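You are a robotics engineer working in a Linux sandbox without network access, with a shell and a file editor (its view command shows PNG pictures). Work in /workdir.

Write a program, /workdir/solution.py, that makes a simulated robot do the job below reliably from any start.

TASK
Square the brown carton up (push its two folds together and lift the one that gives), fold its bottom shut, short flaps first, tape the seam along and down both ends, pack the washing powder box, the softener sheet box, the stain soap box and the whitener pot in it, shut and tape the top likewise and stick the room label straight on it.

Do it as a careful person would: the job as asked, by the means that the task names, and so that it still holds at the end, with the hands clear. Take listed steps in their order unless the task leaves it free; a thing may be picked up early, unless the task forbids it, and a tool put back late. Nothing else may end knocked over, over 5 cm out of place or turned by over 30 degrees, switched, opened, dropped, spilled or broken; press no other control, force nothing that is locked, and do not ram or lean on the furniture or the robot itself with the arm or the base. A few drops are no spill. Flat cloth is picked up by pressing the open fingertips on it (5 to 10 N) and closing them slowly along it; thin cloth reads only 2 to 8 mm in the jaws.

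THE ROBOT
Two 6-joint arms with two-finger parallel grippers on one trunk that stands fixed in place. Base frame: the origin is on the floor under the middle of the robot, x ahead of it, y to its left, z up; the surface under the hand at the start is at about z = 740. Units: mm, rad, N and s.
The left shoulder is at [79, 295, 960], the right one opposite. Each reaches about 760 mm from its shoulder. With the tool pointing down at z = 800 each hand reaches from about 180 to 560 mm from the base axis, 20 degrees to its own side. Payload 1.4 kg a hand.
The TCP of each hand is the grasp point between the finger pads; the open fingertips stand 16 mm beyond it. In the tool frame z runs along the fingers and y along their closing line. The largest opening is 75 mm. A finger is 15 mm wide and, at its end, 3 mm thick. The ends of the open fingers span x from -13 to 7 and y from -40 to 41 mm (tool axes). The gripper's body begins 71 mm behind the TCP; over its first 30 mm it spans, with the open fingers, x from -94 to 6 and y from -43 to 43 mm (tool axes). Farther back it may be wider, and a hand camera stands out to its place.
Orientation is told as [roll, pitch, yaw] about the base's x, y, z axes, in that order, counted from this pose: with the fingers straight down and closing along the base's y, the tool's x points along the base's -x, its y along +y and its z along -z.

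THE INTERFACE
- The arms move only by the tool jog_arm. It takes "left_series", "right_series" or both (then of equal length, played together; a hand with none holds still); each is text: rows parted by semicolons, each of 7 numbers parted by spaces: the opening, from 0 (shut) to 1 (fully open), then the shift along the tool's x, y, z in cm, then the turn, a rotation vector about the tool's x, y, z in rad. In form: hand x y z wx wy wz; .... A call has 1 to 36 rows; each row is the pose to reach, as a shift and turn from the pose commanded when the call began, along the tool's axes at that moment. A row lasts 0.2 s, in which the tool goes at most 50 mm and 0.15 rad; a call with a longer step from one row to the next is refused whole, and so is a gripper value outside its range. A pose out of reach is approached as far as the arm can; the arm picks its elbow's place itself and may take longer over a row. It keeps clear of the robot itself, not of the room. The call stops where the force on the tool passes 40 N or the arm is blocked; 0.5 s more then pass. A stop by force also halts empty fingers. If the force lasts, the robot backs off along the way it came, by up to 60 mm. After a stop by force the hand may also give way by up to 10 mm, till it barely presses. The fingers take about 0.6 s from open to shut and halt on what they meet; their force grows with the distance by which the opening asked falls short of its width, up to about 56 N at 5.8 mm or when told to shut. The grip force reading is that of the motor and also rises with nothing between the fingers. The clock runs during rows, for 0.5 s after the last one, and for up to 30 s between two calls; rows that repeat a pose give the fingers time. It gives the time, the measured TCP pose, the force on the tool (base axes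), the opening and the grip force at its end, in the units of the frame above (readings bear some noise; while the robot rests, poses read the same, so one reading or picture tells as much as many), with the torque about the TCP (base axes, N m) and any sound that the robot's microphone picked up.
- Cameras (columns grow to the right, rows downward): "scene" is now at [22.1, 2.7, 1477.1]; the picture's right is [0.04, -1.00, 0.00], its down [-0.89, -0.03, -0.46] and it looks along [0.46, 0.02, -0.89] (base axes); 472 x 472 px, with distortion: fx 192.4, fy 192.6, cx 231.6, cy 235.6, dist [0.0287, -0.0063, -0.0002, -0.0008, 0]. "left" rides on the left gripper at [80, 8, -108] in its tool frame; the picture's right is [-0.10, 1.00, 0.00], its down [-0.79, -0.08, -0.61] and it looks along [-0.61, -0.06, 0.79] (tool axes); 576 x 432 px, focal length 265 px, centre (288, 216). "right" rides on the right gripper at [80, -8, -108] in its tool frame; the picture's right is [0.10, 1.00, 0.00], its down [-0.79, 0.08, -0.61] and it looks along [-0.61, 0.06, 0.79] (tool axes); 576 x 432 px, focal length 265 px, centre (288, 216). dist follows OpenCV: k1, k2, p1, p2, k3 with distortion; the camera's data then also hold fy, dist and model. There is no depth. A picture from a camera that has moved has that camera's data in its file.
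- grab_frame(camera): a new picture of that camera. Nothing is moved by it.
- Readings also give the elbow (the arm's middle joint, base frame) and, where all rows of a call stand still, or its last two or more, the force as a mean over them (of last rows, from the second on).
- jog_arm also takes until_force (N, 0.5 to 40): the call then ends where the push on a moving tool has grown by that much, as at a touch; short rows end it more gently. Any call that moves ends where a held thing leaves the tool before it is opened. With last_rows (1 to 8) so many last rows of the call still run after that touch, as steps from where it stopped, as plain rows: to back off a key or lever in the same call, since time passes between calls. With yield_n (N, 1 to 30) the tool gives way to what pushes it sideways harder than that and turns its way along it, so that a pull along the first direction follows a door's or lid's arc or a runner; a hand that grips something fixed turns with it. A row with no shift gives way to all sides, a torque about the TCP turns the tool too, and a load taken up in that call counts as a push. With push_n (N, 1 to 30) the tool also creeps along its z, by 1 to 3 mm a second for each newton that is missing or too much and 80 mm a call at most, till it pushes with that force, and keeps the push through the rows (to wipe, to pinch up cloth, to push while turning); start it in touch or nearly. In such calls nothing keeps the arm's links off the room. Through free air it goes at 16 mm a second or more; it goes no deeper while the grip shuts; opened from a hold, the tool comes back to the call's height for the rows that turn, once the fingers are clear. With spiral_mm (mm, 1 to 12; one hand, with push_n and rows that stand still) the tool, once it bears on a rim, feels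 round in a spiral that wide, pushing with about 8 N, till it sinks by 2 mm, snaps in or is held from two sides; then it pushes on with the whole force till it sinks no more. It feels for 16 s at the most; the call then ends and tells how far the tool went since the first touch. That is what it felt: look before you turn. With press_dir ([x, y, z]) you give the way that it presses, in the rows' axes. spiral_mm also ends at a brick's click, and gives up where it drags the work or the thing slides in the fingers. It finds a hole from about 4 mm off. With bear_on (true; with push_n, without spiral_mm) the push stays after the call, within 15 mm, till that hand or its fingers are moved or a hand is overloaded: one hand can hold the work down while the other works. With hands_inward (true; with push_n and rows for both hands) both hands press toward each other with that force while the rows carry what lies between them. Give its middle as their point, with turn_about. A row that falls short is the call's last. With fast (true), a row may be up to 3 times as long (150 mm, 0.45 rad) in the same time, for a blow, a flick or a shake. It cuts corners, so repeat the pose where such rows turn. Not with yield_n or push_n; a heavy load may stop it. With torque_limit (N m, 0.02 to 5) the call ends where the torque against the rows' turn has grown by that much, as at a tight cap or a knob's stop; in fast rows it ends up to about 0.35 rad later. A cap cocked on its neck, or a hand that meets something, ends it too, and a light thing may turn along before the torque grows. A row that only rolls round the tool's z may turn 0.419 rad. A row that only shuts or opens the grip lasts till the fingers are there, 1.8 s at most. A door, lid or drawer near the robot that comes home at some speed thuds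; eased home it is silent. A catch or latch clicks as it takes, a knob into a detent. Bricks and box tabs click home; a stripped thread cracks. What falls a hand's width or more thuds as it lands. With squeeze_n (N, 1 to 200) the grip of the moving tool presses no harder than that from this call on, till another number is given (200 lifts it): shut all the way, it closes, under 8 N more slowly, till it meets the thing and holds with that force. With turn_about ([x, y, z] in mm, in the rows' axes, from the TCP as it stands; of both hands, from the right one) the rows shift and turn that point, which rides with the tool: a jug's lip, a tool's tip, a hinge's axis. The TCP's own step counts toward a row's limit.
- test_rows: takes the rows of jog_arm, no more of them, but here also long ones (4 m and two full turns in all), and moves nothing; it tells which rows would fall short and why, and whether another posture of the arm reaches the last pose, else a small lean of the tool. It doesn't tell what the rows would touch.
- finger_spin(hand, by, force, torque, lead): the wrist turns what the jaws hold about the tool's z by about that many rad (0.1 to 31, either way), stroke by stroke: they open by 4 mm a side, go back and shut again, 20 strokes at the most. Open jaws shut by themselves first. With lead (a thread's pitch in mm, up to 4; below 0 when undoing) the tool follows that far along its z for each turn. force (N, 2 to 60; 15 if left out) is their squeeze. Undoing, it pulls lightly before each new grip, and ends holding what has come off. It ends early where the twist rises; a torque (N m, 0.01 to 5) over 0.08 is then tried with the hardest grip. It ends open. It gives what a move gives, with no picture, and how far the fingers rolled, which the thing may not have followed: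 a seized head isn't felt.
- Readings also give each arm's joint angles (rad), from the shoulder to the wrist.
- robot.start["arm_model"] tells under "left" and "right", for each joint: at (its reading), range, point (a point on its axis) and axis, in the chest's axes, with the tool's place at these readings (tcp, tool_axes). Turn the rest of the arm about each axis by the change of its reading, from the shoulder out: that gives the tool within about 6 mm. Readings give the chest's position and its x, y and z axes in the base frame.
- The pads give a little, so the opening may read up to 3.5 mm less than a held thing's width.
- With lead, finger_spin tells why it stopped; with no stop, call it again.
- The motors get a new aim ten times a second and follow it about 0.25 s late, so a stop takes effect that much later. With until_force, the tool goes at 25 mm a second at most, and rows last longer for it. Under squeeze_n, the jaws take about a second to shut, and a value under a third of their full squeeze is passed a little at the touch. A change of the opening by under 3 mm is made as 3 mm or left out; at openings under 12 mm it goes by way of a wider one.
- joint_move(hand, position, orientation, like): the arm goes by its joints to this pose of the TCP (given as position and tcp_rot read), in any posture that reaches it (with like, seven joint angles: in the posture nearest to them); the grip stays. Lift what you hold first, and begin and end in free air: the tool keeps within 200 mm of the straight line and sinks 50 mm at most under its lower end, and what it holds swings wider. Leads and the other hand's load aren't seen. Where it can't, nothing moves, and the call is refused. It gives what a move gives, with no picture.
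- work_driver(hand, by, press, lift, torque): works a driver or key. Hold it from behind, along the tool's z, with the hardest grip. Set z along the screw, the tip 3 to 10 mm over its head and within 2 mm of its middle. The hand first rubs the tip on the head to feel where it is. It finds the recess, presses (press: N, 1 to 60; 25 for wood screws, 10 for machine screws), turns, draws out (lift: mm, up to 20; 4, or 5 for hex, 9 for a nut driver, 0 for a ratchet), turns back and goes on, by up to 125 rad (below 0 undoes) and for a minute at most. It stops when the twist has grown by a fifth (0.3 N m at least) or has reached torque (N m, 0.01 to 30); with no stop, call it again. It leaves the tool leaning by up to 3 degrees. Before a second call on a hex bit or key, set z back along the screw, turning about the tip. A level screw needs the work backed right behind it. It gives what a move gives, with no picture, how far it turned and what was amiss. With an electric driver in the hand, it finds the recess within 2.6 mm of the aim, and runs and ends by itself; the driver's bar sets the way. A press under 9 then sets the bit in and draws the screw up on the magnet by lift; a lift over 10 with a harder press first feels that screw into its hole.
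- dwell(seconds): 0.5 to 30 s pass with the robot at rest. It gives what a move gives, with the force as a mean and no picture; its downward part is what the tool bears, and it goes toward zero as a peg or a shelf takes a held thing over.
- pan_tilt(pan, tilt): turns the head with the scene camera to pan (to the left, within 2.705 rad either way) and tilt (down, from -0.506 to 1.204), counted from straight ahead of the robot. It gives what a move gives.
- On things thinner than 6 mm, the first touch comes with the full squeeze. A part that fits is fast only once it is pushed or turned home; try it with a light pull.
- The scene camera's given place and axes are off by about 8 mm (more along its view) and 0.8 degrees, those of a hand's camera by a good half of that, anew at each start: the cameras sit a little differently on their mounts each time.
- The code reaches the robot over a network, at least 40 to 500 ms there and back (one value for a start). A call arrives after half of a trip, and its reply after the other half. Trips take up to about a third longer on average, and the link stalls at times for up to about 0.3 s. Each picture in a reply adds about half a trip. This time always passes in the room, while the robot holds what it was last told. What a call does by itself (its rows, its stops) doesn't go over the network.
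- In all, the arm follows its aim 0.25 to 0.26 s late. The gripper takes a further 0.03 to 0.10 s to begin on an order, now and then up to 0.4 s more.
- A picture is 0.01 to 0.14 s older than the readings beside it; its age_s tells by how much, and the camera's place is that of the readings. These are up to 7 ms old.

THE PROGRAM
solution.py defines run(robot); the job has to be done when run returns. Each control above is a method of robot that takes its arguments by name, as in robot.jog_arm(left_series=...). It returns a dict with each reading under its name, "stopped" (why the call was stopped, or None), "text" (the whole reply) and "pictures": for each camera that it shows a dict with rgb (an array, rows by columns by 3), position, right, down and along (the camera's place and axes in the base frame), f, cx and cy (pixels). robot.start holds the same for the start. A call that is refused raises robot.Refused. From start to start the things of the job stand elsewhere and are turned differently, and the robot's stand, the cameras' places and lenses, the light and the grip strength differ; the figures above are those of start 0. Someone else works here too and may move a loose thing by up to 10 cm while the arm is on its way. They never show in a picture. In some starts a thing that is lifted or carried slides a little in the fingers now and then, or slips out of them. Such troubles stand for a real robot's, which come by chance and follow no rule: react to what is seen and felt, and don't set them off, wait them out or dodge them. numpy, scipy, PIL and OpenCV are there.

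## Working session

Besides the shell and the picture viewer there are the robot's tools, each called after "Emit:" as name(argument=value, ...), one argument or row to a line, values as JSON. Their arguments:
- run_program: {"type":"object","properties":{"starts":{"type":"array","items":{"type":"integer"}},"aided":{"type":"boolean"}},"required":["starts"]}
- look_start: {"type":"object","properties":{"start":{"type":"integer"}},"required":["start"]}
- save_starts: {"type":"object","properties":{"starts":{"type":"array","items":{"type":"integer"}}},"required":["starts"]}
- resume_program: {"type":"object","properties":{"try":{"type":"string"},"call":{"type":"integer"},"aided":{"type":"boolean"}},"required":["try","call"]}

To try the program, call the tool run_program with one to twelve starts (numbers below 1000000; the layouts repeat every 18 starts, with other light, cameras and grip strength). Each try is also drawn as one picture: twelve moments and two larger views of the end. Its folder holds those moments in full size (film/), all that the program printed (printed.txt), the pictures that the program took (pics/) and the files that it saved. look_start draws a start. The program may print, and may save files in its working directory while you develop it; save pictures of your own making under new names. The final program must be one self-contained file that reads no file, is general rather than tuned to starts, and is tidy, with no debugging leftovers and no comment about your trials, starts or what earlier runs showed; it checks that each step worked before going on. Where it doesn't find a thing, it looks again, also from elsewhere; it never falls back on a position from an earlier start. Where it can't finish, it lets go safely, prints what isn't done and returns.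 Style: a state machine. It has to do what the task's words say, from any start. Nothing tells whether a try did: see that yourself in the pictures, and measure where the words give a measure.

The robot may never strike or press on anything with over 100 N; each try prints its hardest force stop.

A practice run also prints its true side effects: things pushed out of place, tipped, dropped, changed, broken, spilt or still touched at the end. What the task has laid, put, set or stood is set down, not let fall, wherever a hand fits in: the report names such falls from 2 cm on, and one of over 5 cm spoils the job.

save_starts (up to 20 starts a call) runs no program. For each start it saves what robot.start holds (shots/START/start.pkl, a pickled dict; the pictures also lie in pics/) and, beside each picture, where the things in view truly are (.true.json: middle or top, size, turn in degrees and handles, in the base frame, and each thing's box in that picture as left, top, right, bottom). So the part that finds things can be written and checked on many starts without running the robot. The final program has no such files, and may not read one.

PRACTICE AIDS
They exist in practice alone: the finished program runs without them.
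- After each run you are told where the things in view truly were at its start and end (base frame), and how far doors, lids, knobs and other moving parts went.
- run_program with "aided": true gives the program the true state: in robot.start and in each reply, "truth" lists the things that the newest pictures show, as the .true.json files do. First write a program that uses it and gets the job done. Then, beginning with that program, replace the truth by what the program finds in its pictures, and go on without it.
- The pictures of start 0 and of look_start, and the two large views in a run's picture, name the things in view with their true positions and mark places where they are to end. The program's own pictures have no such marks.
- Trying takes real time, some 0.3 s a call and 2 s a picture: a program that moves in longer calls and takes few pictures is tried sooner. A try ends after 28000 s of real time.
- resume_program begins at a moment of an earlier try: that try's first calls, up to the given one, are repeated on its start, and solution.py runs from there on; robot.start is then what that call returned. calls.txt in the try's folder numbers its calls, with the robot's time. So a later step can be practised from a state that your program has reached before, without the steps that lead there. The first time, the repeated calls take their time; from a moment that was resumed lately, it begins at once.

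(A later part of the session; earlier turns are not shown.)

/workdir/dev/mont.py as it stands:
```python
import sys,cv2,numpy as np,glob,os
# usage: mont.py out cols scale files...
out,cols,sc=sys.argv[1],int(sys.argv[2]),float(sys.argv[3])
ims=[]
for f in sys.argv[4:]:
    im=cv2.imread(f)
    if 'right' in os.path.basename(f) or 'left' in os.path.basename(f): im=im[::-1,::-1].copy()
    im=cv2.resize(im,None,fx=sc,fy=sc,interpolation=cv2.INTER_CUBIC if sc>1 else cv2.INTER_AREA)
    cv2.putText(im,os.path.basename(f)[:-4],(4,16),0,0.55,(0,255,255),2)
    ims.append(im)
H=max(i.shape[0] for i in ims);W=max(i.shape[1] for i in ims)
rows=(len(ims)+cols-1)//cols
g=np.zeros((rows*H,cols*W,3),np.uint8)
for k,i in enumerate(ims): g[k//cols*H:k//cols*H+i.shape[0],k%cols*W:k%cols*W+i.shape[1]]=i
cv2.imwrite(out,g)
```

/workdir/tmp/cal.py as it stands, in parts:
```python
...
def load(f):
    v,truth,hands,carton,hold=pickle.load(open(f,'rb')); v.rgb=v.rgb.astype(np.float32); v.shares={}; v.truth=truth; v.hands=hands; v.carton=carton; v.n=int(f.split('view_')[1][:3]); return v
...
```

```bash
cd /workdir; for s in 72 75 78 82; do echo "#### $s"; grep -n -E "^== .*(pick_good|check_good|stow_good|back_off)|pick_good:|check_good:|held thing|heard" runs/143_start$s/log.txt | awk -F: '$1>0' | sed -n '/pick_good/,$p' | cut -c1-200 | head -60; done
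```

```text
#### 72
400:== 343 pick_good clock 726
410:347 pick_good:2107 l[395,402,850] e[-1,-1,0] r0 w75 F3 F(417,63,790) L(290,22,790) y-17 t90 fBf=90 lBf=93 ltf=-57 lw=88
414:349 pick_good:2114 l[410,388,794] e[-7,-1,-1] r1 w75 F3 F(417,63,790) L(290,22,790) y-17 t90 fBf=90 lBf=93 ltf=-57 lw=88 rBf=91
415:350 pick_good:2115 l[414,389,786] e[-2,0,1] r1 w75 F2 F(417,63,790) L(290,22,790) y-17 t90 fBf=90 lBf=93 ltf=-57 lw=88 rBf=91
416:351 pick_good:2115 l[413,388,759] e[-5,-1,-1] r1 w75 F3 F(417,63,790) L(290,22,790) y-17 t90 fBf=90 lBf=93 ltf=-57 lw=88 rBf=91
417:352 pick_good:2118 l[420,390,761] e[0,0,1] r1 w75 F7 F(417,63,790) L(290,22,790) y-17 t90 fBf=90 lBf=93 ltf=-57 lw=88 rBf=91
418:353 pick_good:2118 l[417,389,760] e[-1,0,0] r1 w75 F5 F(417,63,790) L(290,22,790) y-17 t90 fBf=90 lBf=93 ltf=-57 lw=88 rBf=91
419:354 pick_good:2119 l[415,388,757] e[-3,0,-2] r1 w51 F4 F(417,63,790) L(290,22,790) y-17 t90 fBf=90 lBf=93 ltf=-57 lw=88 rBf=91
420:355 pick_good:2127 l[415,388,825] e[-3,-1,-4] r1 w51 F5 F(417,63,790) L(290,22,790) y-17 t90 fBf=90 lBf=93 ltf=-57 lw=88 rBf=91
421:== 355 stow_good clock 754
431:== 364 check_good clock 775
437:== 367 pick_good clock 776
438:368 pick_good:2107 l[344,331,842] e[-2,-1,-2] r1 w75 F7 F(418,66,790) L(290,26,790) y-18 t90 bBf=90 fBf=90 lBf=90 ltf=-57 lw=88 rBf=90
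442:370 pick_good:2114 l[360,319,787] e[-6,-1,-2] r1 w72 F3 F(418,66,790) L(290,26,790) y-18 t90 bBf=90 fBf=90 lBf=90 ltf=-57 lw=88 rBf=90
443:371 pick_good:2115 l[365,319,779] e[-2,-1,0] r0 w72 F4 F(418,66,790) L(290,26,790) y-18 t90 bBf=90 fBf=90 lBf=90 ltf=-57 lw=88 rBf=90
444:372 pick_good:2115 l[362,317,753] e[-5,-3,0] r1 w72 F3 F(418,66,790) L(290,26,790) y-18 t90 bBf=90 fBf=90 lBf=90 ltf=-57 lw=88 rBf=90
445:373 pick_good:2118 l[369,319,755] e[-1,-3,1] r0 w72 F6 F(418,66,790) L(290,26,790) y-18 t90 bBf=90 fBf=90 lBf=90 ltf=-57 lw=88 rBf=90
446:374 pick_good:2119 l[369,319,754] e[-1,-2,0] r1 w49 F6 F(418,66,790) L(290,26,790) y-18 t90 bBf=90 fBf=90 lBf=90 ltf=-57 lw=88 rBf=90
447:375 pick_good:2127 l[368,318,824] e[-1,-3,-1] r1 w49 F4 F(418,66,790) L(290,26,790) y-18 t90 bBf=90 fBf=90 lBf=90 ltf=-57 lw=88 rBf=90
448:== 375 stow_good clock 794
459:== 385 check_good clock 815
465:== 388 pick_good clock 817
466:389 pick_good:2107 l[329,208,842] e[-1,3,-2] r1 w75 F3 F(418,66,790) L(290,26,790) y-18 t90 bBf=90 fBf=90 lBf=90 ltf=-57 lw=88
470:391 pick_good:2114 l[337,233,786] e[-7,3,-3] r2 w69 F3 mid(397,-8,790) y-18 t90 bBf=90 fBf=90 lBf=90 ltf=-57 lw=88 rBf=90
471:392 pick_good:2115 l[342,232,778] e[-2,2,-1] r1 w69 F3 mid(397,-8,790) y-18 t90 bBf=90 fBf=90 lBf=90 ltf=-57 lw=88 rBf=90
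472:393 pick_good:2115 l[339,232,754] e[-6,3,-1] r1 w69 F3 mid(397,-8,790) y-18 t90 bBf=90 fBf=90 lBf=90 ltf=-57 lw=88 rBf=90
473:394 pick_good:2118 l[349,229,756] e[1,1,1] r1 w69 F6 mid(397,-8,790) y-18 t90 bBf=90 fBf=90 lBf=90 ltf=-57 lw=88 rBf=90
474:395 pick_good:2118 l[342,231,752] e[-3,2,-2] r1 w69 F6 mid(397,-8,790) y-18 t90 bBf=90 fBf=90 lBf=90 ltf=-57 lw=88 rBf=90
475:396 pick_good:2119 l[342,231,752] e[-3,2,-2] r1 w46 F7 mid(397,-8,790) y-18 t90 bBf=90 fBf=90 lBf=90 ltf=-57 lw=88 rBf=90
476:  # 397 ['stopped in row 5 (left hand): the held thing left the tool; the commanded pose is now the measured one']
477:398 pick_good:2127 l[348,227,826] e[3,-2,2] r1 w4 F4 F(418,66,790) y-18 t90 bBf=90 fBf=90 lBf=90 ltf=-57 rBf=90
478:== 398 back_off clock 838
483:== 403 check_good clock 850
489:== 406 pick_good clock 854
495:410 pick_good:2107 l[321,226,842] e[0,2,-2] r0 w75 F4 F(418,66,790) L(290,26,790) y-18 t90 fBf=90 lBf=90 ltf=-57 lw=88
499:412 pick_good:2114 l[351,236,788] e[-4,3,-1] r1 w69 F5 F(418,66,790) y-18 t90 bBf=90 fBf=90 lBf=90 ltf=-57
500:413 pick_good:2115 l[352,236,777] e[-2,2,-2] r1 w69 F3 F(418,66,790) y-18 t90 bBf=90 fBf=90 lBf=90 ltf=-57
501:414 pick_good:2115 l[352,236,754] e[-4,4,-1] r1 w69 F3 F(418,66,790) y-18 t90 bBf=90 fBf=90 lBf=90 ltf=-57
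502:415 pick_good:2118 l[359,232,755] e[1,2,0] r1 w69 F6 F(418,66,790) y-18 t90 bBf=90 fBf=90 lBf=90 ltf=-57 rBf=90
503:416 pick_good:2118 l[353,233,752] e[-2,2,-2] r1 w69 F7 F(418,66,790) y-18 t90 bBf=90 fBf=90 lBf=90 ltf=-57 rBf=90
504:417 pick_good:2119 l[354,233,752] e[-2,2,-2] r1 w46 F6 F(418,66,790) y-18 t90 bBf=90 fBf=90 lBf=90 ltf=-57 rBf=90
505:418 pick_good:2127 l[357,232,823] e[2,1,-2] r1 w46 F3 mid(397,-8,790) y-18 t90 fBf=90 lBf=90 ltf=-57 lw=88
506:== 418 stow_good clock 884
517:== 428 check_good clock 905
523:== 431 pick_good clock 907
524:432 pick_good:2107 l[275,308,852] e[0,-2,0] r0 w75 F5 mid(397,-8,790) y-18 t90 ltf=-57 lw=88
528:434 pick_good:2114 l[264,275,795] e[-8,3,-2] r2 w75 F3 mid(397,-8,790) y-18 t90 fBf=90 lBf=90 ltf=-57 lw=88
529:435 pick_good:2115 l[269,274,785] e[-3,2,-2] r1 w75 F4 mid(397,-8,790) y-18 t90 fBf=90 lBf=90 ltf=-57 lw=88
530:436 pick_good:2115 l[266,274,761] e[-8,4,-2] r2 w75 F3 mid(397,-8,790) y-18 t90 fBf=90 lBf=90 ltf=-57 lw=88
531:437 pick_good:2118 l[277,272,763] e[-1,3,-1] r0 w75 F4 mid(397,-8,790) y-18 t90 fBf=90 lBf=90 ltf=-57 lw=88
532:438 pick_good:2118 l[276,270,764] e[2,1,1] r1 w75 F6 mid(397,-8,790) y-18 t90 fBf=90 lBf=90 ltf=-57 lw=88
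533:439 pick_good:2119 l[273,271,763] e[-2,2,0] r1 w50 F5 mid(397,-8,790) y-18 t90 fBf=90 lBf=90 ltf=-57 lw=88
534:  # 440 ['stopped in row 5 (left hand): the held thing left the tool; the commanded pose is now the measured one']
535:441 pick_good:2127 l[275,268,833] e[1,-1,0] r0 w15 F3 mid(397,-8,790) y-18 t90 fBf=90 lBf=90 ltf=-57 lw=88
536:== 441 back_off clock 929
541:== 446 check_good clock 939
547:== 449 pick_good clock 943
551:453 pick_good:2107 l[234,265,852] e[-1,-2,1] r0 w75 F6 mid(397,-8,790) y-18 t90 lBf=90 ltf=-57 lw=88
555:455 pick_good:2114 l[259,261,794] e[-10,0,-3] r2 w75 F3 mid(397,-8,790) y-18 t90 fBf=90 lBf=90 ltf=-57 lw=88
556:456 pick_good:2115 l[265,260,785] e[-5,-1,-2] r1 w75 F5 mid(397,-8,790) y-18 t90 fBf=90 lBf=90 ltf=-57 lw=88
#### 75
400:== 339 pick_good clock 714
410:343 pick_good:2107 l[406,253,849] e[0,0,-1] r0 w75 F4 F(428,60,790) L(301,16,790) y-15 t90 fBf=90 lBf=93 ltf=-57 lw=89 rBf=92
414:345 pick_good:2114 l[404,232,793] e[-4,2,-2] r1 w75 F4 F(428,60,790) L(301,16,790) y-15 t90 bBf=90 fBf=90 lBf=93 ltf=-57 lw=89 rBf=92
415:346 pick_good:2115 l[407,231,784] e[-1,1,-1] r1 w75 F4 F(428,60,790) L(301,16,790) y-15 t90 bBf=90 fBf=90 lBf=93 ltf=-57 lw=89 rBf=92
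416:347 pick_good:2115 l[405,231,759] e[-4,2,-2] r1 w75 F4 F(428,60,790) L(301,16,790) y-15 t90 bBf=90 fBf=90 lBf=93 ltf=-57 lw=89 rBf=92
417:348 pick_good:2118 l[411,229,761] e[0,2,-1] r0 w75 F7 mid(408,-14,790) y-15 t90 bBf=90 fBf=90 lBf=93 ltf=-57 lw=89 rBf=92
418:349 pick_good:2118 l[407,230,759] e[-2,2,-2] r1 w75 F6 F(428,60,790) L(301,16,790) y-15 t90 bBf=90 fBf=90 lBf=93 ltf=-57 lw=89 rBf=92
419:350 pick_good:2119 l[407,229,759] e[-2,1,-2] r1 w51 F7 F(428,60,790) L(301,16,790) y-15 t90 bBf=90 fBf=90 lBf=93 ltf=-57 lw=89 rBf=92
420:351 pick_good:2127 l[408,230,830] e[0,2,-1] r1 w51 F5 F(428,60,790) L(301,16,790) y-15 t90 fBf=90 lBf=93 ltf=-57 lw=89 rBf=92
421:== 351 stow_good clock 745
431:== 360 check_good clock 764
437:== 363 pick_good clock 766
438:364 pick_good:2107 l[320,237,841] e[-3,0,-3] r1 w75 F3 F(429,63,790) L(301,18,790) y-16 t90 bBf=90 fBf=90 lBf=90 ltf=-57 lw=89
442:366 pick_good:2114 l[319,215,787] e[-5,3,-2] r2 w72 F4 F(429,63,790) L(301,18,790) y-16 t90 bBf=90 fBf=90 lBf=90 ltf=-57 lw=89 rBf=90
443:367 pick_good:2115 l[322,214,777] e[-2,2,-2] r1 w72 F3 F(429,63,790) L(301,18,790) y-16 t90 bBf=90 fBf=90 lBf=90 ltf=-57 lw=89 rBf=90
444:368 pick_good:2115 l[321,214,753] e[-5,3,-2] r1 w72 F4 F(429,63,790) L(301,18,790) y-16 t90 bBf=90 fBf=90 lBf=90 ltf=-57 lw=89 rBf=90
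445:369 pick_good:2118 l[329,210,755] e[1,1,0] r0 w72 F5 F(429,63,790) L(301,18,790) y-16 t90 bBf=90 fBf=90 lBf=90 ltf=-57 lw=89 rBf=90
446:370 pick_good:2118 l[323,213,753] e[-2,2,-2] r1 w72 F7 F(429,63,790) L(301,18,790) y-16 t90 bBf=90 fBf=90 lBf=90 ltf=-57 lw=89 rBf=90
447:371 pick_good:2119 l[324,212,754] e[-1,2,-1] r1 w0 F5 F(429,63,790) L(301,18,790) y-16 t90 bBf=90 fBf=90 lBf=90 ltf=-57 lw=89 rBf=90
448:== 371 back_off clock 786
452:== 375 check_good clock 798
458:== 378 pick_good clock 802
466:382 pick_good:2107 l[416,249,842] e[-1,-1,-2] r0 w75 F3 mid(409,-11,790) y-16 t90 fBf=90 lBf=90 ltf=-57 lw=89
470:384 pick_good:2114 l[391,221,787] e[-7,2,-2] r2 w75 F3 F(429,63,790) L(301,18,790) y-16 t90 fBf=90 lBf=90 ltf=-57 lw=89 rBf=90
471:385 pick_good:2115 l[397,219,778] e[-1,0,-1] r1 w75 F3 F(429,63,790) L(301,18,790) y-16 t90 fBf=90 lBf=90 ltf=-57 lw=89 rBf=90
472:386 pick_good:2115 l[393,220,753] e[-5,1,-2] r1 w75 F3 F(429,63,790) L(301,18,790) y-16 t90 fBf=90 lBf=90 ltf=-57 lw=89 rBf=90
473:387 pick_good:2118 l[400,218,755] e[0,0,0] r0 w75 F8 F(429,63,790) L(301,18,790) y-16 t90 fBf=90 lBf=90 ltf=-57 lw=89 rBf=90
474:388 pick_good:2119 l[400,219,755] e[-1,1,0] r1 w49 F4 F(429,63,790) L(301,18,790) y-16 t90 fBf=90 lBf=90 ltf=-57 lw=89 rBf=90
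475:389 pick_good:2127 l[401,218,825] e[0,0,0] r0 w49 F4 F(429,63,790) L(301,18,790) y-16 t90 fBf=90 lBf=90 ltf=-57 lw=89 rBf=90
476:== 389 stow_good clock 832
486:== 398 check_good clock 852
492:== 401 pick_good clock 854
493:402 pick_good:2107 l[232,184,851] e[-2,0,-1] r1 w75 F3 mid(409,-11,790) y-15 t90 fBf=90 lBf=90 ltf=-57 lw=89
497:404 pick_good:2114 l[239,166,789] e[-6,3,0] r2 w69 F3 F(429,63,790) L(301,18,790) y-15 t90 bBf=90 fBf=90 lBf=90 ltf=-57 lw=89
498:405 pick_good:2115 l[244,164,778] e[-2,2,-1] r1 w69 F3 F(429,63,790) L(301,18,790) y-15 t90 bBf=90 fBf=90 lBf=90 ltf=-57 lw=89
499:406 pick_good:2115 l[243,164,754] e[-3,3,-1] r1 w69 F2 F(429,63,790) L(301,18,790) y-15 t90 bBf=90 fBf=90 lBf=90 ltf=-57 lw=89
500:407 pick_good:2118 l[250,161,753] e[2,1,-1] r0 w69 F5 F(429,63,790) L(301,18,790) y-15 t90 bBf=90 fBf=90 lBf=90 ltf=-57 lw=89
501:408 pick_good:2118 l[242,163,754] e[-3,2,-1] r1 w69 F6 F(429,63,790) L(301,18,790) y-15 t90 bBf=90 fBf=90 lBf=90 ltf=-57 lw=89
502:409 pick_good:2119 l[244,163,754] e[-1,2,-1] r1 w48 F4 F(429,63,790) L(301,18,790) y-15 t90 bBf=90 fBf=90 lBf=90 ltf=-57 lw=89
503:410 pick_good:2127 l[247,161,825] e[2,0,0] r0 w48 F4 F(429,63,790) L(301,18,790) y-15 t90 bBf=90 fBf=90 lBf=90 ltf=-57 lw=89
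504:== 410 stow_good clock 873
515:== 420 check_good clock 895
521:== 423 pick_good clock 897
522:424 pick_good:2107 l[236,272,860] e[0,-1,0] r0 w75 F6 mid(409,-11,790) y-16 t90 lBf=90 ltf=-57 lw=89
526:426 pick_good:2114 l[218,249,796] e[-5,4,-1] r2 w75 F3 mid(409,-11,790) y-16 t90 fBf=90 lBf=90 ltf=-57 lw=89
527:427 pick_good:2115 l[220,246,786] e[-2,2,-1] r1 w75 F4 mid(409,-11,790) y-16 t90 fBf=90 lBf=90 ltf=-57 lw=89
528:428 pick_good:2115 l[219,247,762] e[-5,3,0] r1 w75 F4 mid(409,-11,790) y-16 t90 fBf=90 lBf=90 ltf=-57 lw=89
529:429 pick_good:2118 l[229,242,761] e[3,-1,-1] r0 w75 F5 mid(409,-11,790) y-16 t90 fBf=90 lBf=90 ltf=-57 lw=89
530:430 pick_good:2118 l[221,246,762] e[-1,1,0] r1 w75 F5 mid(409,-11,790) y-16 t90 fBf=90 lBf=90 ltf=-57 lw=89
531:431 pick_good:2119 l[222,245,762] e[0,1,-1] r0 w50 F3 mid(409,-11,790) y-16 t90 fBf=90 lBf=90 ltf=-57 lw=89
532:432 pick_good:2127 l[224,245,833] e[1,0,0] r1 w50 F5 mid(409,-11,790) y-16 t90 fBf=90 lBf=90 ltf=-57 lw=89
533:== 432 stow_good clock 917
543:== 441 check_good clock 935
587:  # 478 ['stopped in row 2 (left hand): the held thing left the tool; the commanded pose is now the measured one']
598:  # 489 ['stopped in row 2 (right hand): the held thing left the tool; the commanded pose is now the measured one']
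676:  # 557 ['heard: rip']
679:  # 559 ['heard: snap, rip']
682:  # 561 ['heard: rip']
692:  # 569 ['heard: rip']
695:  # 571 ['heard: rip']
#### 78
428:== 371 pick_good clock 704
438:375 pick_good:2107 l[543,458,852] e[2,0,5] r0 w75 F13 F(434,52,790) y-19 t90 
442:377 pick_good:2114 l[559,452,796] e[1,1,1] r0 w75 F14 F(434,52,790) y-19 t90 
443:378 pick_good:2115 l[556,452,785] e[-2,1,0] r1 w75 F3 F(434,52,790) y-19 t90 fBf=90
444:379 pick_good:2115 l[558,453,763] e[-1,3,3] r1 w75 F3 F(434,52,790) y-19 t90 fBf=90
445:380 pick_good:2118 l[559,452,760] e[0,3,1] r1 w75 F4 F(434,52,790) y-19 t90 fBf=90
446:381 pick_good:2119 l[559,452,759] e[0,3,1] r1 w51 F6 F(434,52,790) y-19 t90 fBf=90
447:382 pick_good:2127 l[553,447,815] e[-6,-2,-13] r2 w51 F7 F(434,52,790) y-19 t90 fBf=90
448:== 382 stow_good clock 730
458:== 391 check_good clock 748
464:== 394 pick_good clock 750
465:395 pick_good:2107 l[509,376,844] e[-4,1,0] r0 w75 F3 mid(412,-21,790) y-19 t90 fBf=90 lBf=89 ltf=-56 lw=87 rtf=-3
469:397 pick_good:2114 l[522,368,790] e[-6,-2,1] r1 w72 F11 F(434,53,790) R(518,-58,790) y-19 t90 fBf=90 lBf=89 ltf=-56 lw=87 rBf=89 rtf=-3
470:398 pick_good:2115 l[527,369,784] e[-1,-1,5] r1 w72 F4 F(434,53,790) R(518,-58,790) y-19 t90 fBf=90 lBf=89 ltf=-56 lw=87 rBf=89 rtf=-3
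471:399 pick_good:2115 l[524,369,752] e[-4,-3,1] r1 w72 F3 F(434,53,790) R(518,-58,790) y-19 t90 fBf=90 lBf=89 ltf=-56 lw=87 rBf=89 rtf=-3
472:400 pick_good:2118 l[530,370,756] e[0,-2,3] r1 w72 F11 F(434,53,790) R(518,-58,790) y-19 t90 fBf=90 lBf=89 ltf=-56 lw=87 rBf=89 rtf=-3
473:401 pick_good:2118 l[526,370,752] e[-2,-2,1] r1 w72 F3 F(434,53,790) R(518,-58,790) y-19 t90 fBf=90 lBf=89 ltf=-56 lw=87 rBf=89 rtf=-3
474:402 pick_good:2119 l[526,371,752] e[-2,-1,1] r1 w49 F6 F(434,53,790) R(518,-58,790) y-19 t90 fBf=90 lBf=89 ltf=-56 lw=87 rBf=89 rtf=-3
475:403 pick_good:2127 l[527,371,816] e[-2,-1,-5] r1 w49 F5 F(434,53,790) R(518,-58,790) y-19 t90 fBf=90 lBf=89 ltf=-56 lw=87 rBf=89 rtf=-3
476:== 403 stow_good clock 768
487:== 413 check_good clock 787
493:== 416 pick_good clock 789
494:417 pick_good:2107 l[528,247,844] e[-2,-1,0] r0 w75 F12 mid(412,-21,790) y-19 t90 fBf=90 lBf=89 lw=87 rBf=89 rtf=-3
498:419 pick_good:2114 l[527,276,790] e[-3,-2,1] r1 w69 F3 F(434,53,790) R(518,-58,790) y-19 t90 bBf=90 fBf=90 lBf=89 lw=87 rBf=89 rtf=-3
499:420 pick_good:2115 l[530,275,782] e[0,-2,3] r0 w69 F4 F(434,53,790) R(518,-58,790) y-19 t90 bBf=90 fBf=90 lBf=89 lw=87 rBf=89 rtf=-3
500:421 pick_good:2115 l[527,277,752] e[-3,-2,0] r1 w69 F2 F(434,53,790) R(518,-58,790) y-19 t90 bBf=90 fBf=90 lBf=89 lw=87 rBf=89 rtf=-3
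501:422 pick_good:2118 l[533,277,757] e[1,-2,4] r0 w69 F11 F(434,53,790) R(518,-58,790) y-19 t90 bBf=90 fBf=90 lBf=89 lw=87 rBf=89 rtf=-3
502:423 pick_good:2118 l[524,278,748] e[-6,-2,-3] r1 w69 F5 F(434,53,790) R(518,-58,790) y-19 t90 bBf=90 fBf=90 lBf=89 lw=87 rBf=89 rtf=-3
503:424 pick_good:2119 l[524,277,746] e[-6,-2,-6] r1 w46 F6 F(434,53,790) R(518,-58,790) y-19 t90 bBf=90 fBf=90 lBf=89 lw=87 rBf=89 rtf=-3
504:425 pick_good:2127 l[528,277,813] e[-2,-2,-8] r1 w46 F4 F(434,53,790) R(518,-58,790) y-19 t90 fBf=90 lBf=89 ltf=-56 lw=87 rBf=89 rtf=-3
505:== 425 stow_good clock 808
516:== 435 check_good clock 826
522:== 438 pick_good clock 828
523:439 pick_good:2107 l[429,304,852] e[-1,-1,0] r0 w75 F2 F(434,53,790) L(306,16,790) y-19 t90 fBf=90 lBf=89 ltf=-56 lw=87 rBf=89 rtf=-3
527:441 pick_good:2114 l[442,302,796] e[-8,1,-1] r2 w75 F9 F(434,53,790) R(518,-58,790) y-19 t90 fBf=90 lBf=89 ltf=-56 lw=87 rBf=89 rtf=-3
528:442 pick_good:2115 l[446,302,787] e[-4,1,0] r0 w75 F4 F(434,53,790) R(518,-58,790) y-19 t90 fBf=90 lBf=89 ltf=-56 lw=87 rBf=89 rtf=-3
529:443 pick_good:2115 l[449,301,762] e[-4,1,0] r1 w75 F3 F(434,53,790) R(518,-58,790) y-19 t90 fBf=90 lBf=89 ltf=-56 lw=87 rBf=89 rtf=-3
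530:444 pick_good:2118 l[453,301,762] e[-1,0,0] r1 w75 F8 F(434,53,790) R(518,-58,790) y-19 t90 fBf=90 lBf=89 ltf=-56 lw=87 rBf=89 rtf=-3
531:445 pick_good:2119 l[455,300,763] e[1,-1,1] r1 w0 F8 F(434,53,790) R(518,-58,790) y-19 t90 fBf=90 lBf=89 ltf=-56 lw=87 rBf=89 rtf=-3
532:== 445 back_off clock 845
536:== 449 check_good clock 855
542:== 452 pick_good clock 860
546:456 pick_good:2107 l[530,337,856] e[3,-2,4] r1 w75 F11 mid(412,-20,790) y-19 t90 bBf=90 fBf=90 lw=87 rtf=-3
550:458 pick_good:2114 l[538,310,797] e[-3,-1,0] r1 w75 F3 mid(412,-20,790) y-19 t90 fBf=90 lw=87 rBf=89 rtf=-3
551:459 pick_good:2115 l[542,309,792] e[1,-1,5] r1 w75 F4 mid(412,-20,790) y-19 t90 fBf=90 lw=87 rBf=89 rtf=-3
552:460 pick_good:2115 l[538,309,761] e[-3,-2,2] r1 w75 F4 mid(412,-20,790) y-19 t90 fBf=90 lw=87 rBf=89 rtf=-3
553:461 pick_good:2118 l[544,310,763] e[2,-2,4] r0 w75 F8 mid(412,-20,790) y-19 t90 fBf=90 lw=87 rBf=89 rtf=-3
554:462 pick_good:2118 l[538,310,755] e[-3,-2,-4] r1 w75 F9 mid(412,-20,790) y-19 t90 fBf=90 lw=87 rBf=89 rtf=-3
555:463 pick_good:2119 l[539,311,755] e[-2,-2,-4] r1 w49 F4 mid(412,-20,790) y-19 t90 fBf=90 lw=87 rBf=89 rtf=-3
556:464 pick_good:2127 l[538,311,820] e[-3,-2,-9] r1 w49 F5 mid(412,-20,790) y-19 t90 fBf=90 lw=87 rBf=89 rtf=-3
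557:== 464 stow_good clock 885
568:== 474 check_good clock 904
623:  # 522 ['stopped in row 2 (right hand): the held thing left the tool; the commanded pose is now the measured one']
701:  # 590 ['heard: rip']
703:  # 591 ['heard: snap, rip']
705:  # 592 ['heard: rip']
708:  # 594 ['heard: rip']
719:  # 603 ['heard: rip']
721:  # 604 ['heard: rip']
726:  # 609 ['heard: rip']
#### 82
405:== 347 pick_good clock 748
415:351 pick_good:2107 l[436,317,844] e[-10,-1,-6] r2 w75 F8 F(429,50,790) L(301,15,790) y-20 t90 fBf=90 lBf=90 ltf=-57 lw=87 rBf=90 rtf=-2
419:353 pick_good:2114 l[446,347,794] e[-6,-2,-1] r1 w75 F2 F(429,50,790) R(511,-61,790) y-20 t90 fBf=90 lBf=90 ltf=-57 lw=87 rBf=90 rtf=-2
420:354 pick_good:2115 l[451,348,786] e[-1,-1,1] r1 w75 F3 F(429,50,790) R(511,-61,790) y-20 t90 fBf=90 lBf=90 ltf=-57 lw=87 rBf=90 rtf=-2
421:355 pick_good:2115 l[448,348,759] e[-5,-2,0] r1 w75 F3 F(429,50,790) R(511,-61,790) y-20 t90 bBf=90 fBf=90 lBf=90 ltf=-57 lw=87 rBf=90
422:356 pick_good:2118 l[455,349,761] e[0,-1,1] r1 w75 F8 F(429,50,790) R(511,-61,790) y-20 t90 bBf=90 fBf=90 lBf=90 ltf=-57 lw=87 rBf=90
423:357 pick_good:2118 l[452,349,759] e[-1,-1,0] r1 w75 F5 F(429,50,790) R(511,-61,790) y-20 t90 bBf=90 fBf=90 lBf=90 ltf=-57 lw=87 rBf=90
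424:358 pick_good:2119 l[451,349,758] e[-2,-1,-1] r1 w52 F5 F(429,50,790) R(511,-61,790) y-20 t90 bBf=90 fBf=90 lBf=90 ltf=-57 lw=87 rBf=90
425:359 pick_good:2127 l[451,349,824] e[-2,-1,-5] r1 w52 F5 F(429,50,790) R(511,-61,790) y-20 t90 fBf=90 lBf=90 ltf=-57 lw=87 rBf=90 rtf=-2
426:== 359 stow_good clock 778
436:== 368 check_good clock 798
442:== 371 pick_good clock 800
443:372 pick_good:2107 l[514,273,843] e[-2,3,0] r1 w75 F3 mid(406,-20,790) y-20 t90 fBf=90 lBf=89 lw=87 rBf=90 rtf=-2
447:374 pick_good:2114 l[518,300,791] e[-4,0,2] r1 w72 F2 F(430,53,790) R(511,-59,790) y-20 t90 fBf=90 lBf=89 ltf=-57 lw=87 rBf=90 rtf=-2
448:375 pick_good:2115 l[522,300,782] e[0,0,3] r0 w72 F4 F(430,53,790) R(511,-59,790) y-20 t90 fBf=90 lBf=89 ltf=-57 lw=87 rBf=90 rtf=-2
449:376 pick_good:2115 l[520,300,754] e[-3,0,2] r1 w72 F2 F(430,53,790) R(511,-59,790) y-20 t90 bBf=90 fBf=90 lBf=89 lw=87 rBf=90 rtf=-2
450:377 pick_good:2118 l[525,300,757] e[1,0,4] r0 w72 F11 F(430,53,790) R(511,-59,790) y-20 t90 bBf=90 fBf=90 lBf=89 lw=87 rBf=90 rtf=-2
451:378 pick_good:2118 l[520,300,750] e[-2,0,-1] r0 w72 F5 F(430,53,790) R(511,-59,790) y-20 t90 bBf=90 fBf=90 lBf=89 lw=87 rBf=90 rtf=-2
452:379 pick_good:2119 l[520,300,751] e[-2,0,0] r0 w49 F5 F(430,53,790) R(511,-59,790) y-20 t90 bBf=90 fBf=90 lBf=89 lw=87 rBf=90 rtf=-2
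453:380 pick_good:2127 l[521,300,816] e[-1,0,-5] r1 w49 F3 F(430,53,790) R(511,-59,790) y-20 t90 fBf=90 lBf=89 ltf=-57 lw=87 rBf=90 rtf=-2
454:== 380 stow_good clock 820
464:== 389 check_good clock 839
470:== 392 pick_good clock 841
471:393 pick_good:2107 l[601,282,841] e[0,2,3] r0 w75 F13 mid(406,-20,790) y-20 t90 fBf=90 lBf=89 lw=87 rBf=90 rtf=-2
475:395 pick_good:2114 l[623,274,790] e[-2,1,1] r0 w69 F17 mid(406,-20,790) y-20 t90 fBf=90 lBf=89 lw=87 rBf=90 rtf=-2
476:396 pick_good:2115 l[621,274,778] e[-4,0,-1] r1 w69 F8 mid(406,-20,790) y-20 t90 fBf=90 lBf=89 lw=87 rBf=90 rtf=-2
477:397 pick_good:2115 l[627,274,767] e[0,0,12] r1 w69 F8 mid(406,-20,790) y-20 t90 fBf=90 lBf=89 lw=87 rBf=90 rtf=-2
478:398 pick_good:2118 l[627,273,766] e[2,0,19] r1 w69 F14 mid(406,-20,790) y-20 t90 fBf=90 lBf=89 lw=87 rBf=90 rtf=-2
479:399 pick_good:2118 l[627,273,766] e[3,-1,26] r1 w69 F12 mid(406,-20,790) y-20 t90 fBf=90 lBf=89 lw=87 rBf=90 rtf=-2
480:400 pick_good:2119 l[634,268,766] e[10,-6,26] r3 w0 F8 F(430,53,790) R(511,-59,790) y-20 t90 fBf=90 lBf=89 lw=87 rBf=90 rtf=-2
481:== 400 back_off clock 862
485:== 404 check_good clock 874
491:== 407 pick_good clock 878
497:== 410 back_off clock 889
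501:== 414 check_good clock 902
507:== 417 pick_good clock 906
513:== 420 back_off clock 917
517:== 424 check_good clock 929
523:== 427 pick_good clock 934
529:== 430 back_off clock 945
533:== 434 check_good clock 957
539:== 437 pick_good clock 962
545:== 440 back_off clock 973
549:== 444 check_good clock 986
555:== 447 pick_good clock 990
561:== 450 back_off clock 1001
564:== 453 check_good clock 1011
570:== 456 pick_good clock 1016
576:== 459 back_off clock 1026
```

```bash
cd /workdir; sed -n 470,500p runs/143_start82/log.txt | cut -c1-200; grep -n -E "left" runs/143_start82/calls.txt | grep -i grab | tail -14; ls runs/143_start82/pics | grep -E "left.png" | tail -22; grep -n "class Good" -A62 src/b_see.py
```

```text
== 392 pick_good clock 841
393 pick_good:2107 l[601,282,841] e[0,2,3] r0 w75 F13 mid(406,-20,790) y-20 t90 fBf=90 lBf=89 lw=87 rBf=90 rtf=-2
  # 394 ['taken']
   fit see_good:2058 [620.2 276.7 -33.9  -6.1] 44 / 46 mid(406,-20,790) y-20 t90 fBf=90 lBf=89 lw=87 rBf=90 rtf=-2
   good stai [620.2 276.7 -33.9] ([627.0, 260.0, 757.0], -125.0)
395 pick_good:2114 l[623,274,790] e[-2,1,1] r0 w69 F17 mid(406,-20,790) y-20 t90 fBf=90 lBf=89 lw=87 rBf=90 rtf=-2
396 pick_good:2115 l[621,274,778] e[-4,0,-1] r1 w69 F8 mid(406,-20,790) y-20 t90 fBf=90 lBf=89 lw=87 rBf=90 rtf=-2
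397 pick_good:2115 l[627,274,767] e[0,0,12] r1 w69 F8 mid(406,-20,790) y-20 t90 fBf=90 lBf=89 lw=87 rBf=90 rtf=-2
398 pick_good:2118 l[627,273,766] e[2,0,19] r1 w69 F14 mid(406,-20,790) y-20 t90 fBf=90 lBf=89 lw=87 rBf=90 rtf=-2
399 pick_good:2118 l[627,273,766] e[3,-1,26] r1 w69 F12 mid(406,-20,790) y-20 t90 fBf=90 lBf=89 lw=87 rBf=90 rtf=-2
400 pick_good:2119 l[634,268,766] e[10,-6,26] r3 w0 F8 F(430,53,790) R(511,-59,790) y-20 t90 fBf=90 lBf=89 lw=87 rBf=90 rtf=-2
== 400 back_off clock 862
401 draw_back:2383 l[640,268,768] e[6,0,3] r2 w75 F11 r[223,-478,984] e[-2,0,0] r0 w75 F4 F(430,53,790) R(511,-59,790) y-20 t90 fBf=90 lBf=89 lw=87 rBf=90 rtf=-2
402 draw_back:2392 r[204,-493,1022] e[9,-15,-2] r4 w75 F6 F(430,53,790) R(511,-59,790) y-20 t90 fBf=90 lBf=89 lw=87 rBf=90 rtf=-2
403 draw_back:2392 l[604,267,887] e[0,0,-8] r1 w75 F4 mid(406,-20,790) y-20 t90 fBf=90 lBf=89 lw=87 rBf=90 rtf=-2
== 404 check_good clock 874
405 look_into:2030 l[316,22,1023] e[0,1,0] r0 w75 F11 mid(406,-20,790) y-20 t90 fBf=90 lBf=89 ltf=-57 lw=87 rtf=-2
  # 406 ['taken']
  # 407 ['taken']
   fit see_carto:1377 [-0.1 -0.  -0.1 -0.   0.3] 74 / 112 mid(406,-20,790) y-20 t90 fBf=90 lBf=89 ltf=-57 lw=87 rtf=-2
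   seen [406.7  -9.5 792. ] yaw -19.2 corner 90.0 [-62,0,0,0] wash[404,19,762]y161t3 soft[385,-46,759]y160t3 stai[601,238,757]y-136t0 whit[577,190,764]y-125t0
== 407 pick_good clock 878
  # 410 ['taken']
   fit see_good:2057 [599.3 249.  -39.9  -0. ] 6 / 6 mid(406,-20,790) y-20 t90 bBf=90 ltf=-57 lw=87 rBf=90 rtf=-2
   good stai [599.3 249.  -39.9] ([601.0, 238.0, 757.0], -136.0)
   fit see_good:2057 [575.7 198.  -91.2   0. ] 90 / 102 mid(406,-20,790) y-20 t90 bBf=90 ltf=-57 lw=87 rBf=90 rtf=-2
   good whit [575.7 198.  -91.2] ([577.0, 190.0, 764.0], -125.0)
== 410 back_off clock 889
411 draw_back:2383 l[226,474,982] e[-1,-1,-1] r1 w75 F3 r[373,-320,939] e[-1,2,-2] r1 w75 F3 mid(406,-20,790) y-20 t90 bBf=90 ltf=-57 lw=87 rBf=90 rtf=-2
412 draw_back:2392 r[375,-321,1040] e[2,1,-1] r1 w75 F8 mid(406,-20,790) y-20 t90 bBf=90 ltf=-57 lw=87 rtf=-2
413 draw_back:2392 l[200,477,1022] e[3,1,0] r1 w75 F5 mid(406,-20,790) y-20 t90 bBf=90 ltf=-57 lw=87 rBf=90 rtf=-2
018_left.png
021_left.png
024_left.png
062_left.png
065_left.png
067_left.png
070_left.png
072_left.png
075_left.png
077_left.png
386_left.png
392_left.png
411_left.png
414_left.png
432_left.png
435_left.png
447_left.png
457_left.png
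467_left.png
477_left.png
487_left.png
496_left.png
330:class Good:
331-    """A thing to be packed: its length, width and height, and the y and z of its foot's place in the carton."""
332-    name: str
333-    colour: tuple
334-    size: tuple
335-    seat: tuple
336-
337-    @property
338-    def round(self):
339-        return self.size[0] == self.size[1]
340-
341-    def top(self):
342-        x, y, z = vec(*self.size) / 2
343-        return disc(np.zeros(3), x, z) if self.round else oblong(-x, -y, x, y, z)
344-
345-    def corners(self):
346-        return np.vstack([self.top(), self.top() * (1, 1, -1)])
347-
348-    def lying(self, x, y, yaw):
349-        return Aim(vec(x, y, TABLE + 4 + self.size[2] / 2), rz(yaw))
350-
351-    def rim(self, out):
352-        """Points all round the top, so far outside of it."""
353-        corners = self.top() * (1 + 2 * out / vec(*self.size[:2], np.inf))
354-        return np.vstack(np.linspace(corners, np.roll(corners, 1, axis=0), 24 // len(corners), endpoint=False))
355-
356-    def likeness(self, view, places, yaw):
357-        """How much each place looks like this good. Glare may leave its colour to the sides alone."""
358-        lit, tint = view.share((PRINTED, self.colour)), np.clip(4 * view.share(self.colour) - 1, 0, 1)
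359-        lit = np.maximum(lit, tint * self.round)
360-        inner, outer, sides = (spots @ rz(yaw).T for spots in (np.vstack([self.rim(-4), self.rim(-14)]), self.rim(7),
361-                                                                self.rim(0) - 8 * UP))
362-        contrast = view.mean_around(lit, places, inner, 0.4) - view.mean_around(lit, places, outer, 0.2)
363-        return contrast * np.minimum(1, 0.3 + 5 * view.mean_around(tint, places, sides, 0))
364-
365-
366-GOODS = (Good('washing powder box', BLUE, (100, 52, 32), (35, 0)),
367-         Good('softener sheet box', PINK, (95, 50, 26), (-33, 0)),
368-         Good('stain soap box', YELLOW, (72, 46, 26), (-33, 26)),
369-         Good('whitener pot', GREEN, (51, 51, 40), (34, 32)))
370-
371-
372-@dataclass
373-class Carton:
374-    """The opened carton: x runs along its long walls, z along the tube, and the flaps count from straight."""
375-    centre: np.ndarray
376-    R: np.ndarray
377-    corner: float = 90.0
378-    upper: tuple = (0, 0, 0, 0)
379-    lower: tuple = (0, 0, 0, 0)
380-
381-    @property
382-    def yaw(self):
383-        return heading(self.R[:, 1]) - 90
384-
385-    def at(self, x, y, z):
386-        return self.centre + self.R @ vec(x, y, z)
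387-
388-    def wall(self, index):
389-        """The middle of a wall, its outward normal and its half length along it, in the carton's axes."""
390-        along = vec(sin(self.corner), cos(self.corner), 0)
391-        sign = 1 if index in (FAR, LEFT) else -1
392-        if index in (NEAR, FAR):
```

```bash
cd /workdir; python dev/mont.py tmp/o.png 2 1.0 runs/143_start82/pics/467_left.png runs/143_start82/pics/447_left.png; python - <<'E'
import json
for n in ('447','457','467'):
    d=json.load(open(f'/workdir/runs/143_start82/pics/{n}_left.json')); print(n,{k:d[k] for k in ('position',)})
E
grep -n -E "^(44[0-9]|45[0-9]|46[0-9]) " runs/143_start82/calls.txt | cut -c1-140 | head -30; grep -n -E "BOARD|fixed" src/*.py | head -30
```

```text
447 {'position': [211.7, 60.1, 1122.6]}
457 {'position': [210.8, 59.5, 1122.6]}
467 {'position': [210.4, 59.9, 1122.6]}
440:440 973.1 s grab_frame
441:441 975.5 s jog_arm
442:442 977.6 s jog_arm
443:443 979.6 s jog_arm
444:444 985.5 s jog_arm
445:445 989.9 s jog_arm
446:446 990.2 s grab_frame
447:447 990.8 s grab_frame
448:448 999.3 s jog_arm
449:449 1000.8 s jog_arm
450:450 1001.1 s grab_frame
451:451 1003.6 s jog_arm
452:452 1005.7 s jog_arm
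453:453 1011.2 s jog_arm
454:454 1015.5 s jog_arm
455:455 1015.9 s grab_frame
456:456 1016.4 s grab_frame
457:457 1024.9 s jog_arm
458:458 1026.4 s jog_arm
459:459 1026.8 s grab_frame
460:460 1029.2 s jog_arm
461:461 1031.3 s jog_arm
462:462 1033.2 s jog_arm
463:463 1039.1 s jog_arm
464:464 1041.0 s jog_arm
465:465 1043.1 s jog_arm
466:466 1045.2 s jog_arm
467:467 1050.8 s jog_arm
src/c_rig.py:21:        self.fixed = [PLATFORM, MAST]
src/c_rig.py:173:        blocks = self.fixed + blocks
src/d_job.py:125:        aims = [aim for aim in aims if arm.room(aim, self.rig.fixed + self.blocks()) > 30
src/d_job.py:218:            self.rig.fixed = [PLATFORM, MAST, Block(foot + ry(40) @ vec(40, 0, 160), ry(40), vec(40, 270, 170))]
src/e_tape.py:83:                   self.right.room(lying_gun(*place).carry(WORK_GRIP), self.rig.fixed))
src/e_tape.py:96:                        22 - self.right.room(lying_gun(*place).carry(DRAG_GRIP), self.rig.fixed))
src/e_tape.py:151:                        22 - self.right.room(lying_gun(*place).carry(DRAG_GRIP), self.rig.fixed))
src/g_pack.py:51:        blocks = self.rig.fixed + [TABLE_TOP, replace(self.carton, upper=(0, 0, 0, 0)).bulk()]
src/g_pack.py:84:            rig.travel(self.blocks(), left=max(looks, key=lambda look: min(20, self.left.room(look, rig.fixed))))
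src/y_recover.py:49:                way = max(ways, key=lambda way: min(12, arm.room(way[1], self.rig.fixed)))
```

View /workdir/tmp/o.png

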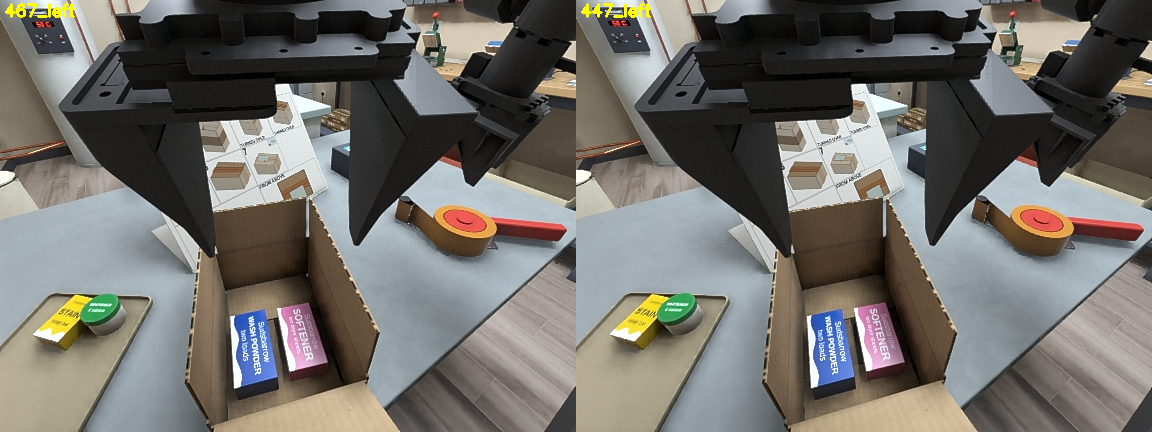

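```bash
cd /workdir; python - <<'E'
import json,glob
for f in sorted(glob.glob('/workdir/runs/143_start82/pics/*_left.json'))[10:]:
    d=json.load(open(f)); print(f[-14:],d['position'],d['along'])
E
python tmp/ar.py 143_start82 392 404 x | cut -c1-250; cat tmp/ar.py | head -40
```

```text
/072_left.json [193.3, -140.6, 1076.4] [0.7508, 0.3326, -0.5706]
/075_left.json [340.4, 66.0, 1024.8] [0.5415, -0.5321, -0.6509]
/077_left.json [474.0, 265.6, 957.9] [-0.2208, -0.9513, -0.215]
/386_left.json [210.7, 55.3, 1121.6] [0.7186, -0.3956, -0.572]
/392_left.json [386.3, 219.7, 951.8] [0.4678, 0.6193, -0.6306]
/411_left.json [211.0, 58.3, 1123.4] [0.7145, -0.4146, -0.5635]
/414_left.json [462.2, 172.9, 951.4] [0.4715, 0.6248, -0.6223]
/432_left.json [214.1, 61.7, 1123.5] [0.7162, -0.4108, -0.5641]
/435_left.json [507.2, 332.0, 929.6] [0.7426, -0.4838, -0.4631]
/447_left.json [211.7, 60.1, 1122.6] [0.7205, -0.4019, -0.5652]
/457_left.json [210.8, 59.5, 1122.6] [0.7212, -0.3989, -0.5663]
/467_left.json [210.4, 59.9, 1122.6] [0.7215, -0.4032, -0.563]
/477_left.json [211.6, 60.9, 1122.5] [0.7216, -0.3967, -0.5673]
/487_left.json [210.9, 58.2, 1122.9] [0.7222, -0.3979, -0.5657]
/496_left.json [211.7, 59.1, 1123.6] [0.7197, -0.4, -0.5675]
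   fit see_carto:1377 [-0.8 -0.2  0.1 -0.  -0. ] 75 / 113 mid(406,-20,790) y-20 t90 fBf=90 lBf=89 ltf=-57 lw=87 rtf=-2
   seen [406.8  -9.5 792. ] yaw -19.1 corner 90.0 [-63,0,0,0] wash[404,19,762]y161t3 soft[385,-46,759]y160t3 stai[627,260,757]y-125t0 whit[577,190,764]y-125t0
== 392 pick_good clock 841
393 pick_good:2107 l[601,282,841] e[0,2,3] r0 w75 F13 mid(406,-20,790) y-20 t90 fBf=90 lBf=89 lw=87 rBf=90 rtf=-2
   good stai [620.2 276.7 -33.9] ([627.0, 260.0, 757.0], -125.0)
395 pick_good:2114 l[623,274,790] e[-2,1,1] r0 w69 F17 mid(406,-20,790) y-20 t90 fBf=90 lBf=89 lw=87 rBf=90 rtf=-2
396 pick_good:2115 l[621,274,778] e[-4,0,-1] r1 w69 F8 mid(406,-20,790) y-20 t90 fBf=90 lBf=89 lw=87 rBf=90 rtf=-2
397 pick_good:2115 l[627,274,767] e[0,0,12] r1 w69 F8 mid(406,-20,790) y-20 t90 fBf=90 lBf=89 lw=87 rBf=90 rtf=-2
398 pick_good:2118 l[627,273,766] e[2,0,19] r1 w69 F14 mid(406,-20,790) y-20 t90 fBf=90 lBf=89 lw=87 rBf=90 rtf=-2
399 pick_good:2118 l[627,273,766] e[3,-1,26] r1 w69 F12 mid(406,-20,790) y-20 t90 fBf=90 lBf=89 lw=87 rBf=90 rtf=-2
400 pick_good:2119 l[634,268,766] e[10,-6,26] r3 w0 F8 y-20 t90 fBf=90 lBf=89 lw=87 rBf=90 rtf=-2
== 400 back_off clock 862
401 draw_back:2383 l[640,268,768] e[6,0,3] r2 w75 F11 r[223,-478,984] e[-2,0,0] r0 w75 F4 y-20 t90 fBf=90 lBf=89 lw=87 rBf=90 rtf=-2
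402 draw_back:2392 r[204,-493,1022] e[9,-15,-2] r4 w75 F6 y-20 t90 fBf=90 lBf=89 lw=87 rBf=90 rtf=-2
403 draw_back:2392 l[604,267,887] e[0,0,-8] r1 w75 F4 mid(406,-20,790) y-20 t90 fBf=90 lBf=89 lw=87 rBf=90 rtf=-2
== 404 check_good clock 874
import sys,re
r,a,b=sys.argv[1],int(sys.argv[2]),int(sys.argv[3]); n=0
for l in open('/workdir/runs/%s/log.txt'%r):
    m=re.match(r'(?:== |  # )?(\d+) ',l)
    if m: n=int(m.group(1))
    if a<=n<=b and "['taken']" not in l and not l.startswith('   fit see_good'):
        l=re.sub(r' ?\b[a-z][Bt]f=-?\d+','',l) if len(sys.argv)<5 else l
        l=re.sub(r' [FBLR]\(-?\d+,-?\d+,-?\d+\)','',l)
        print(l.rstrip()[:200])
```

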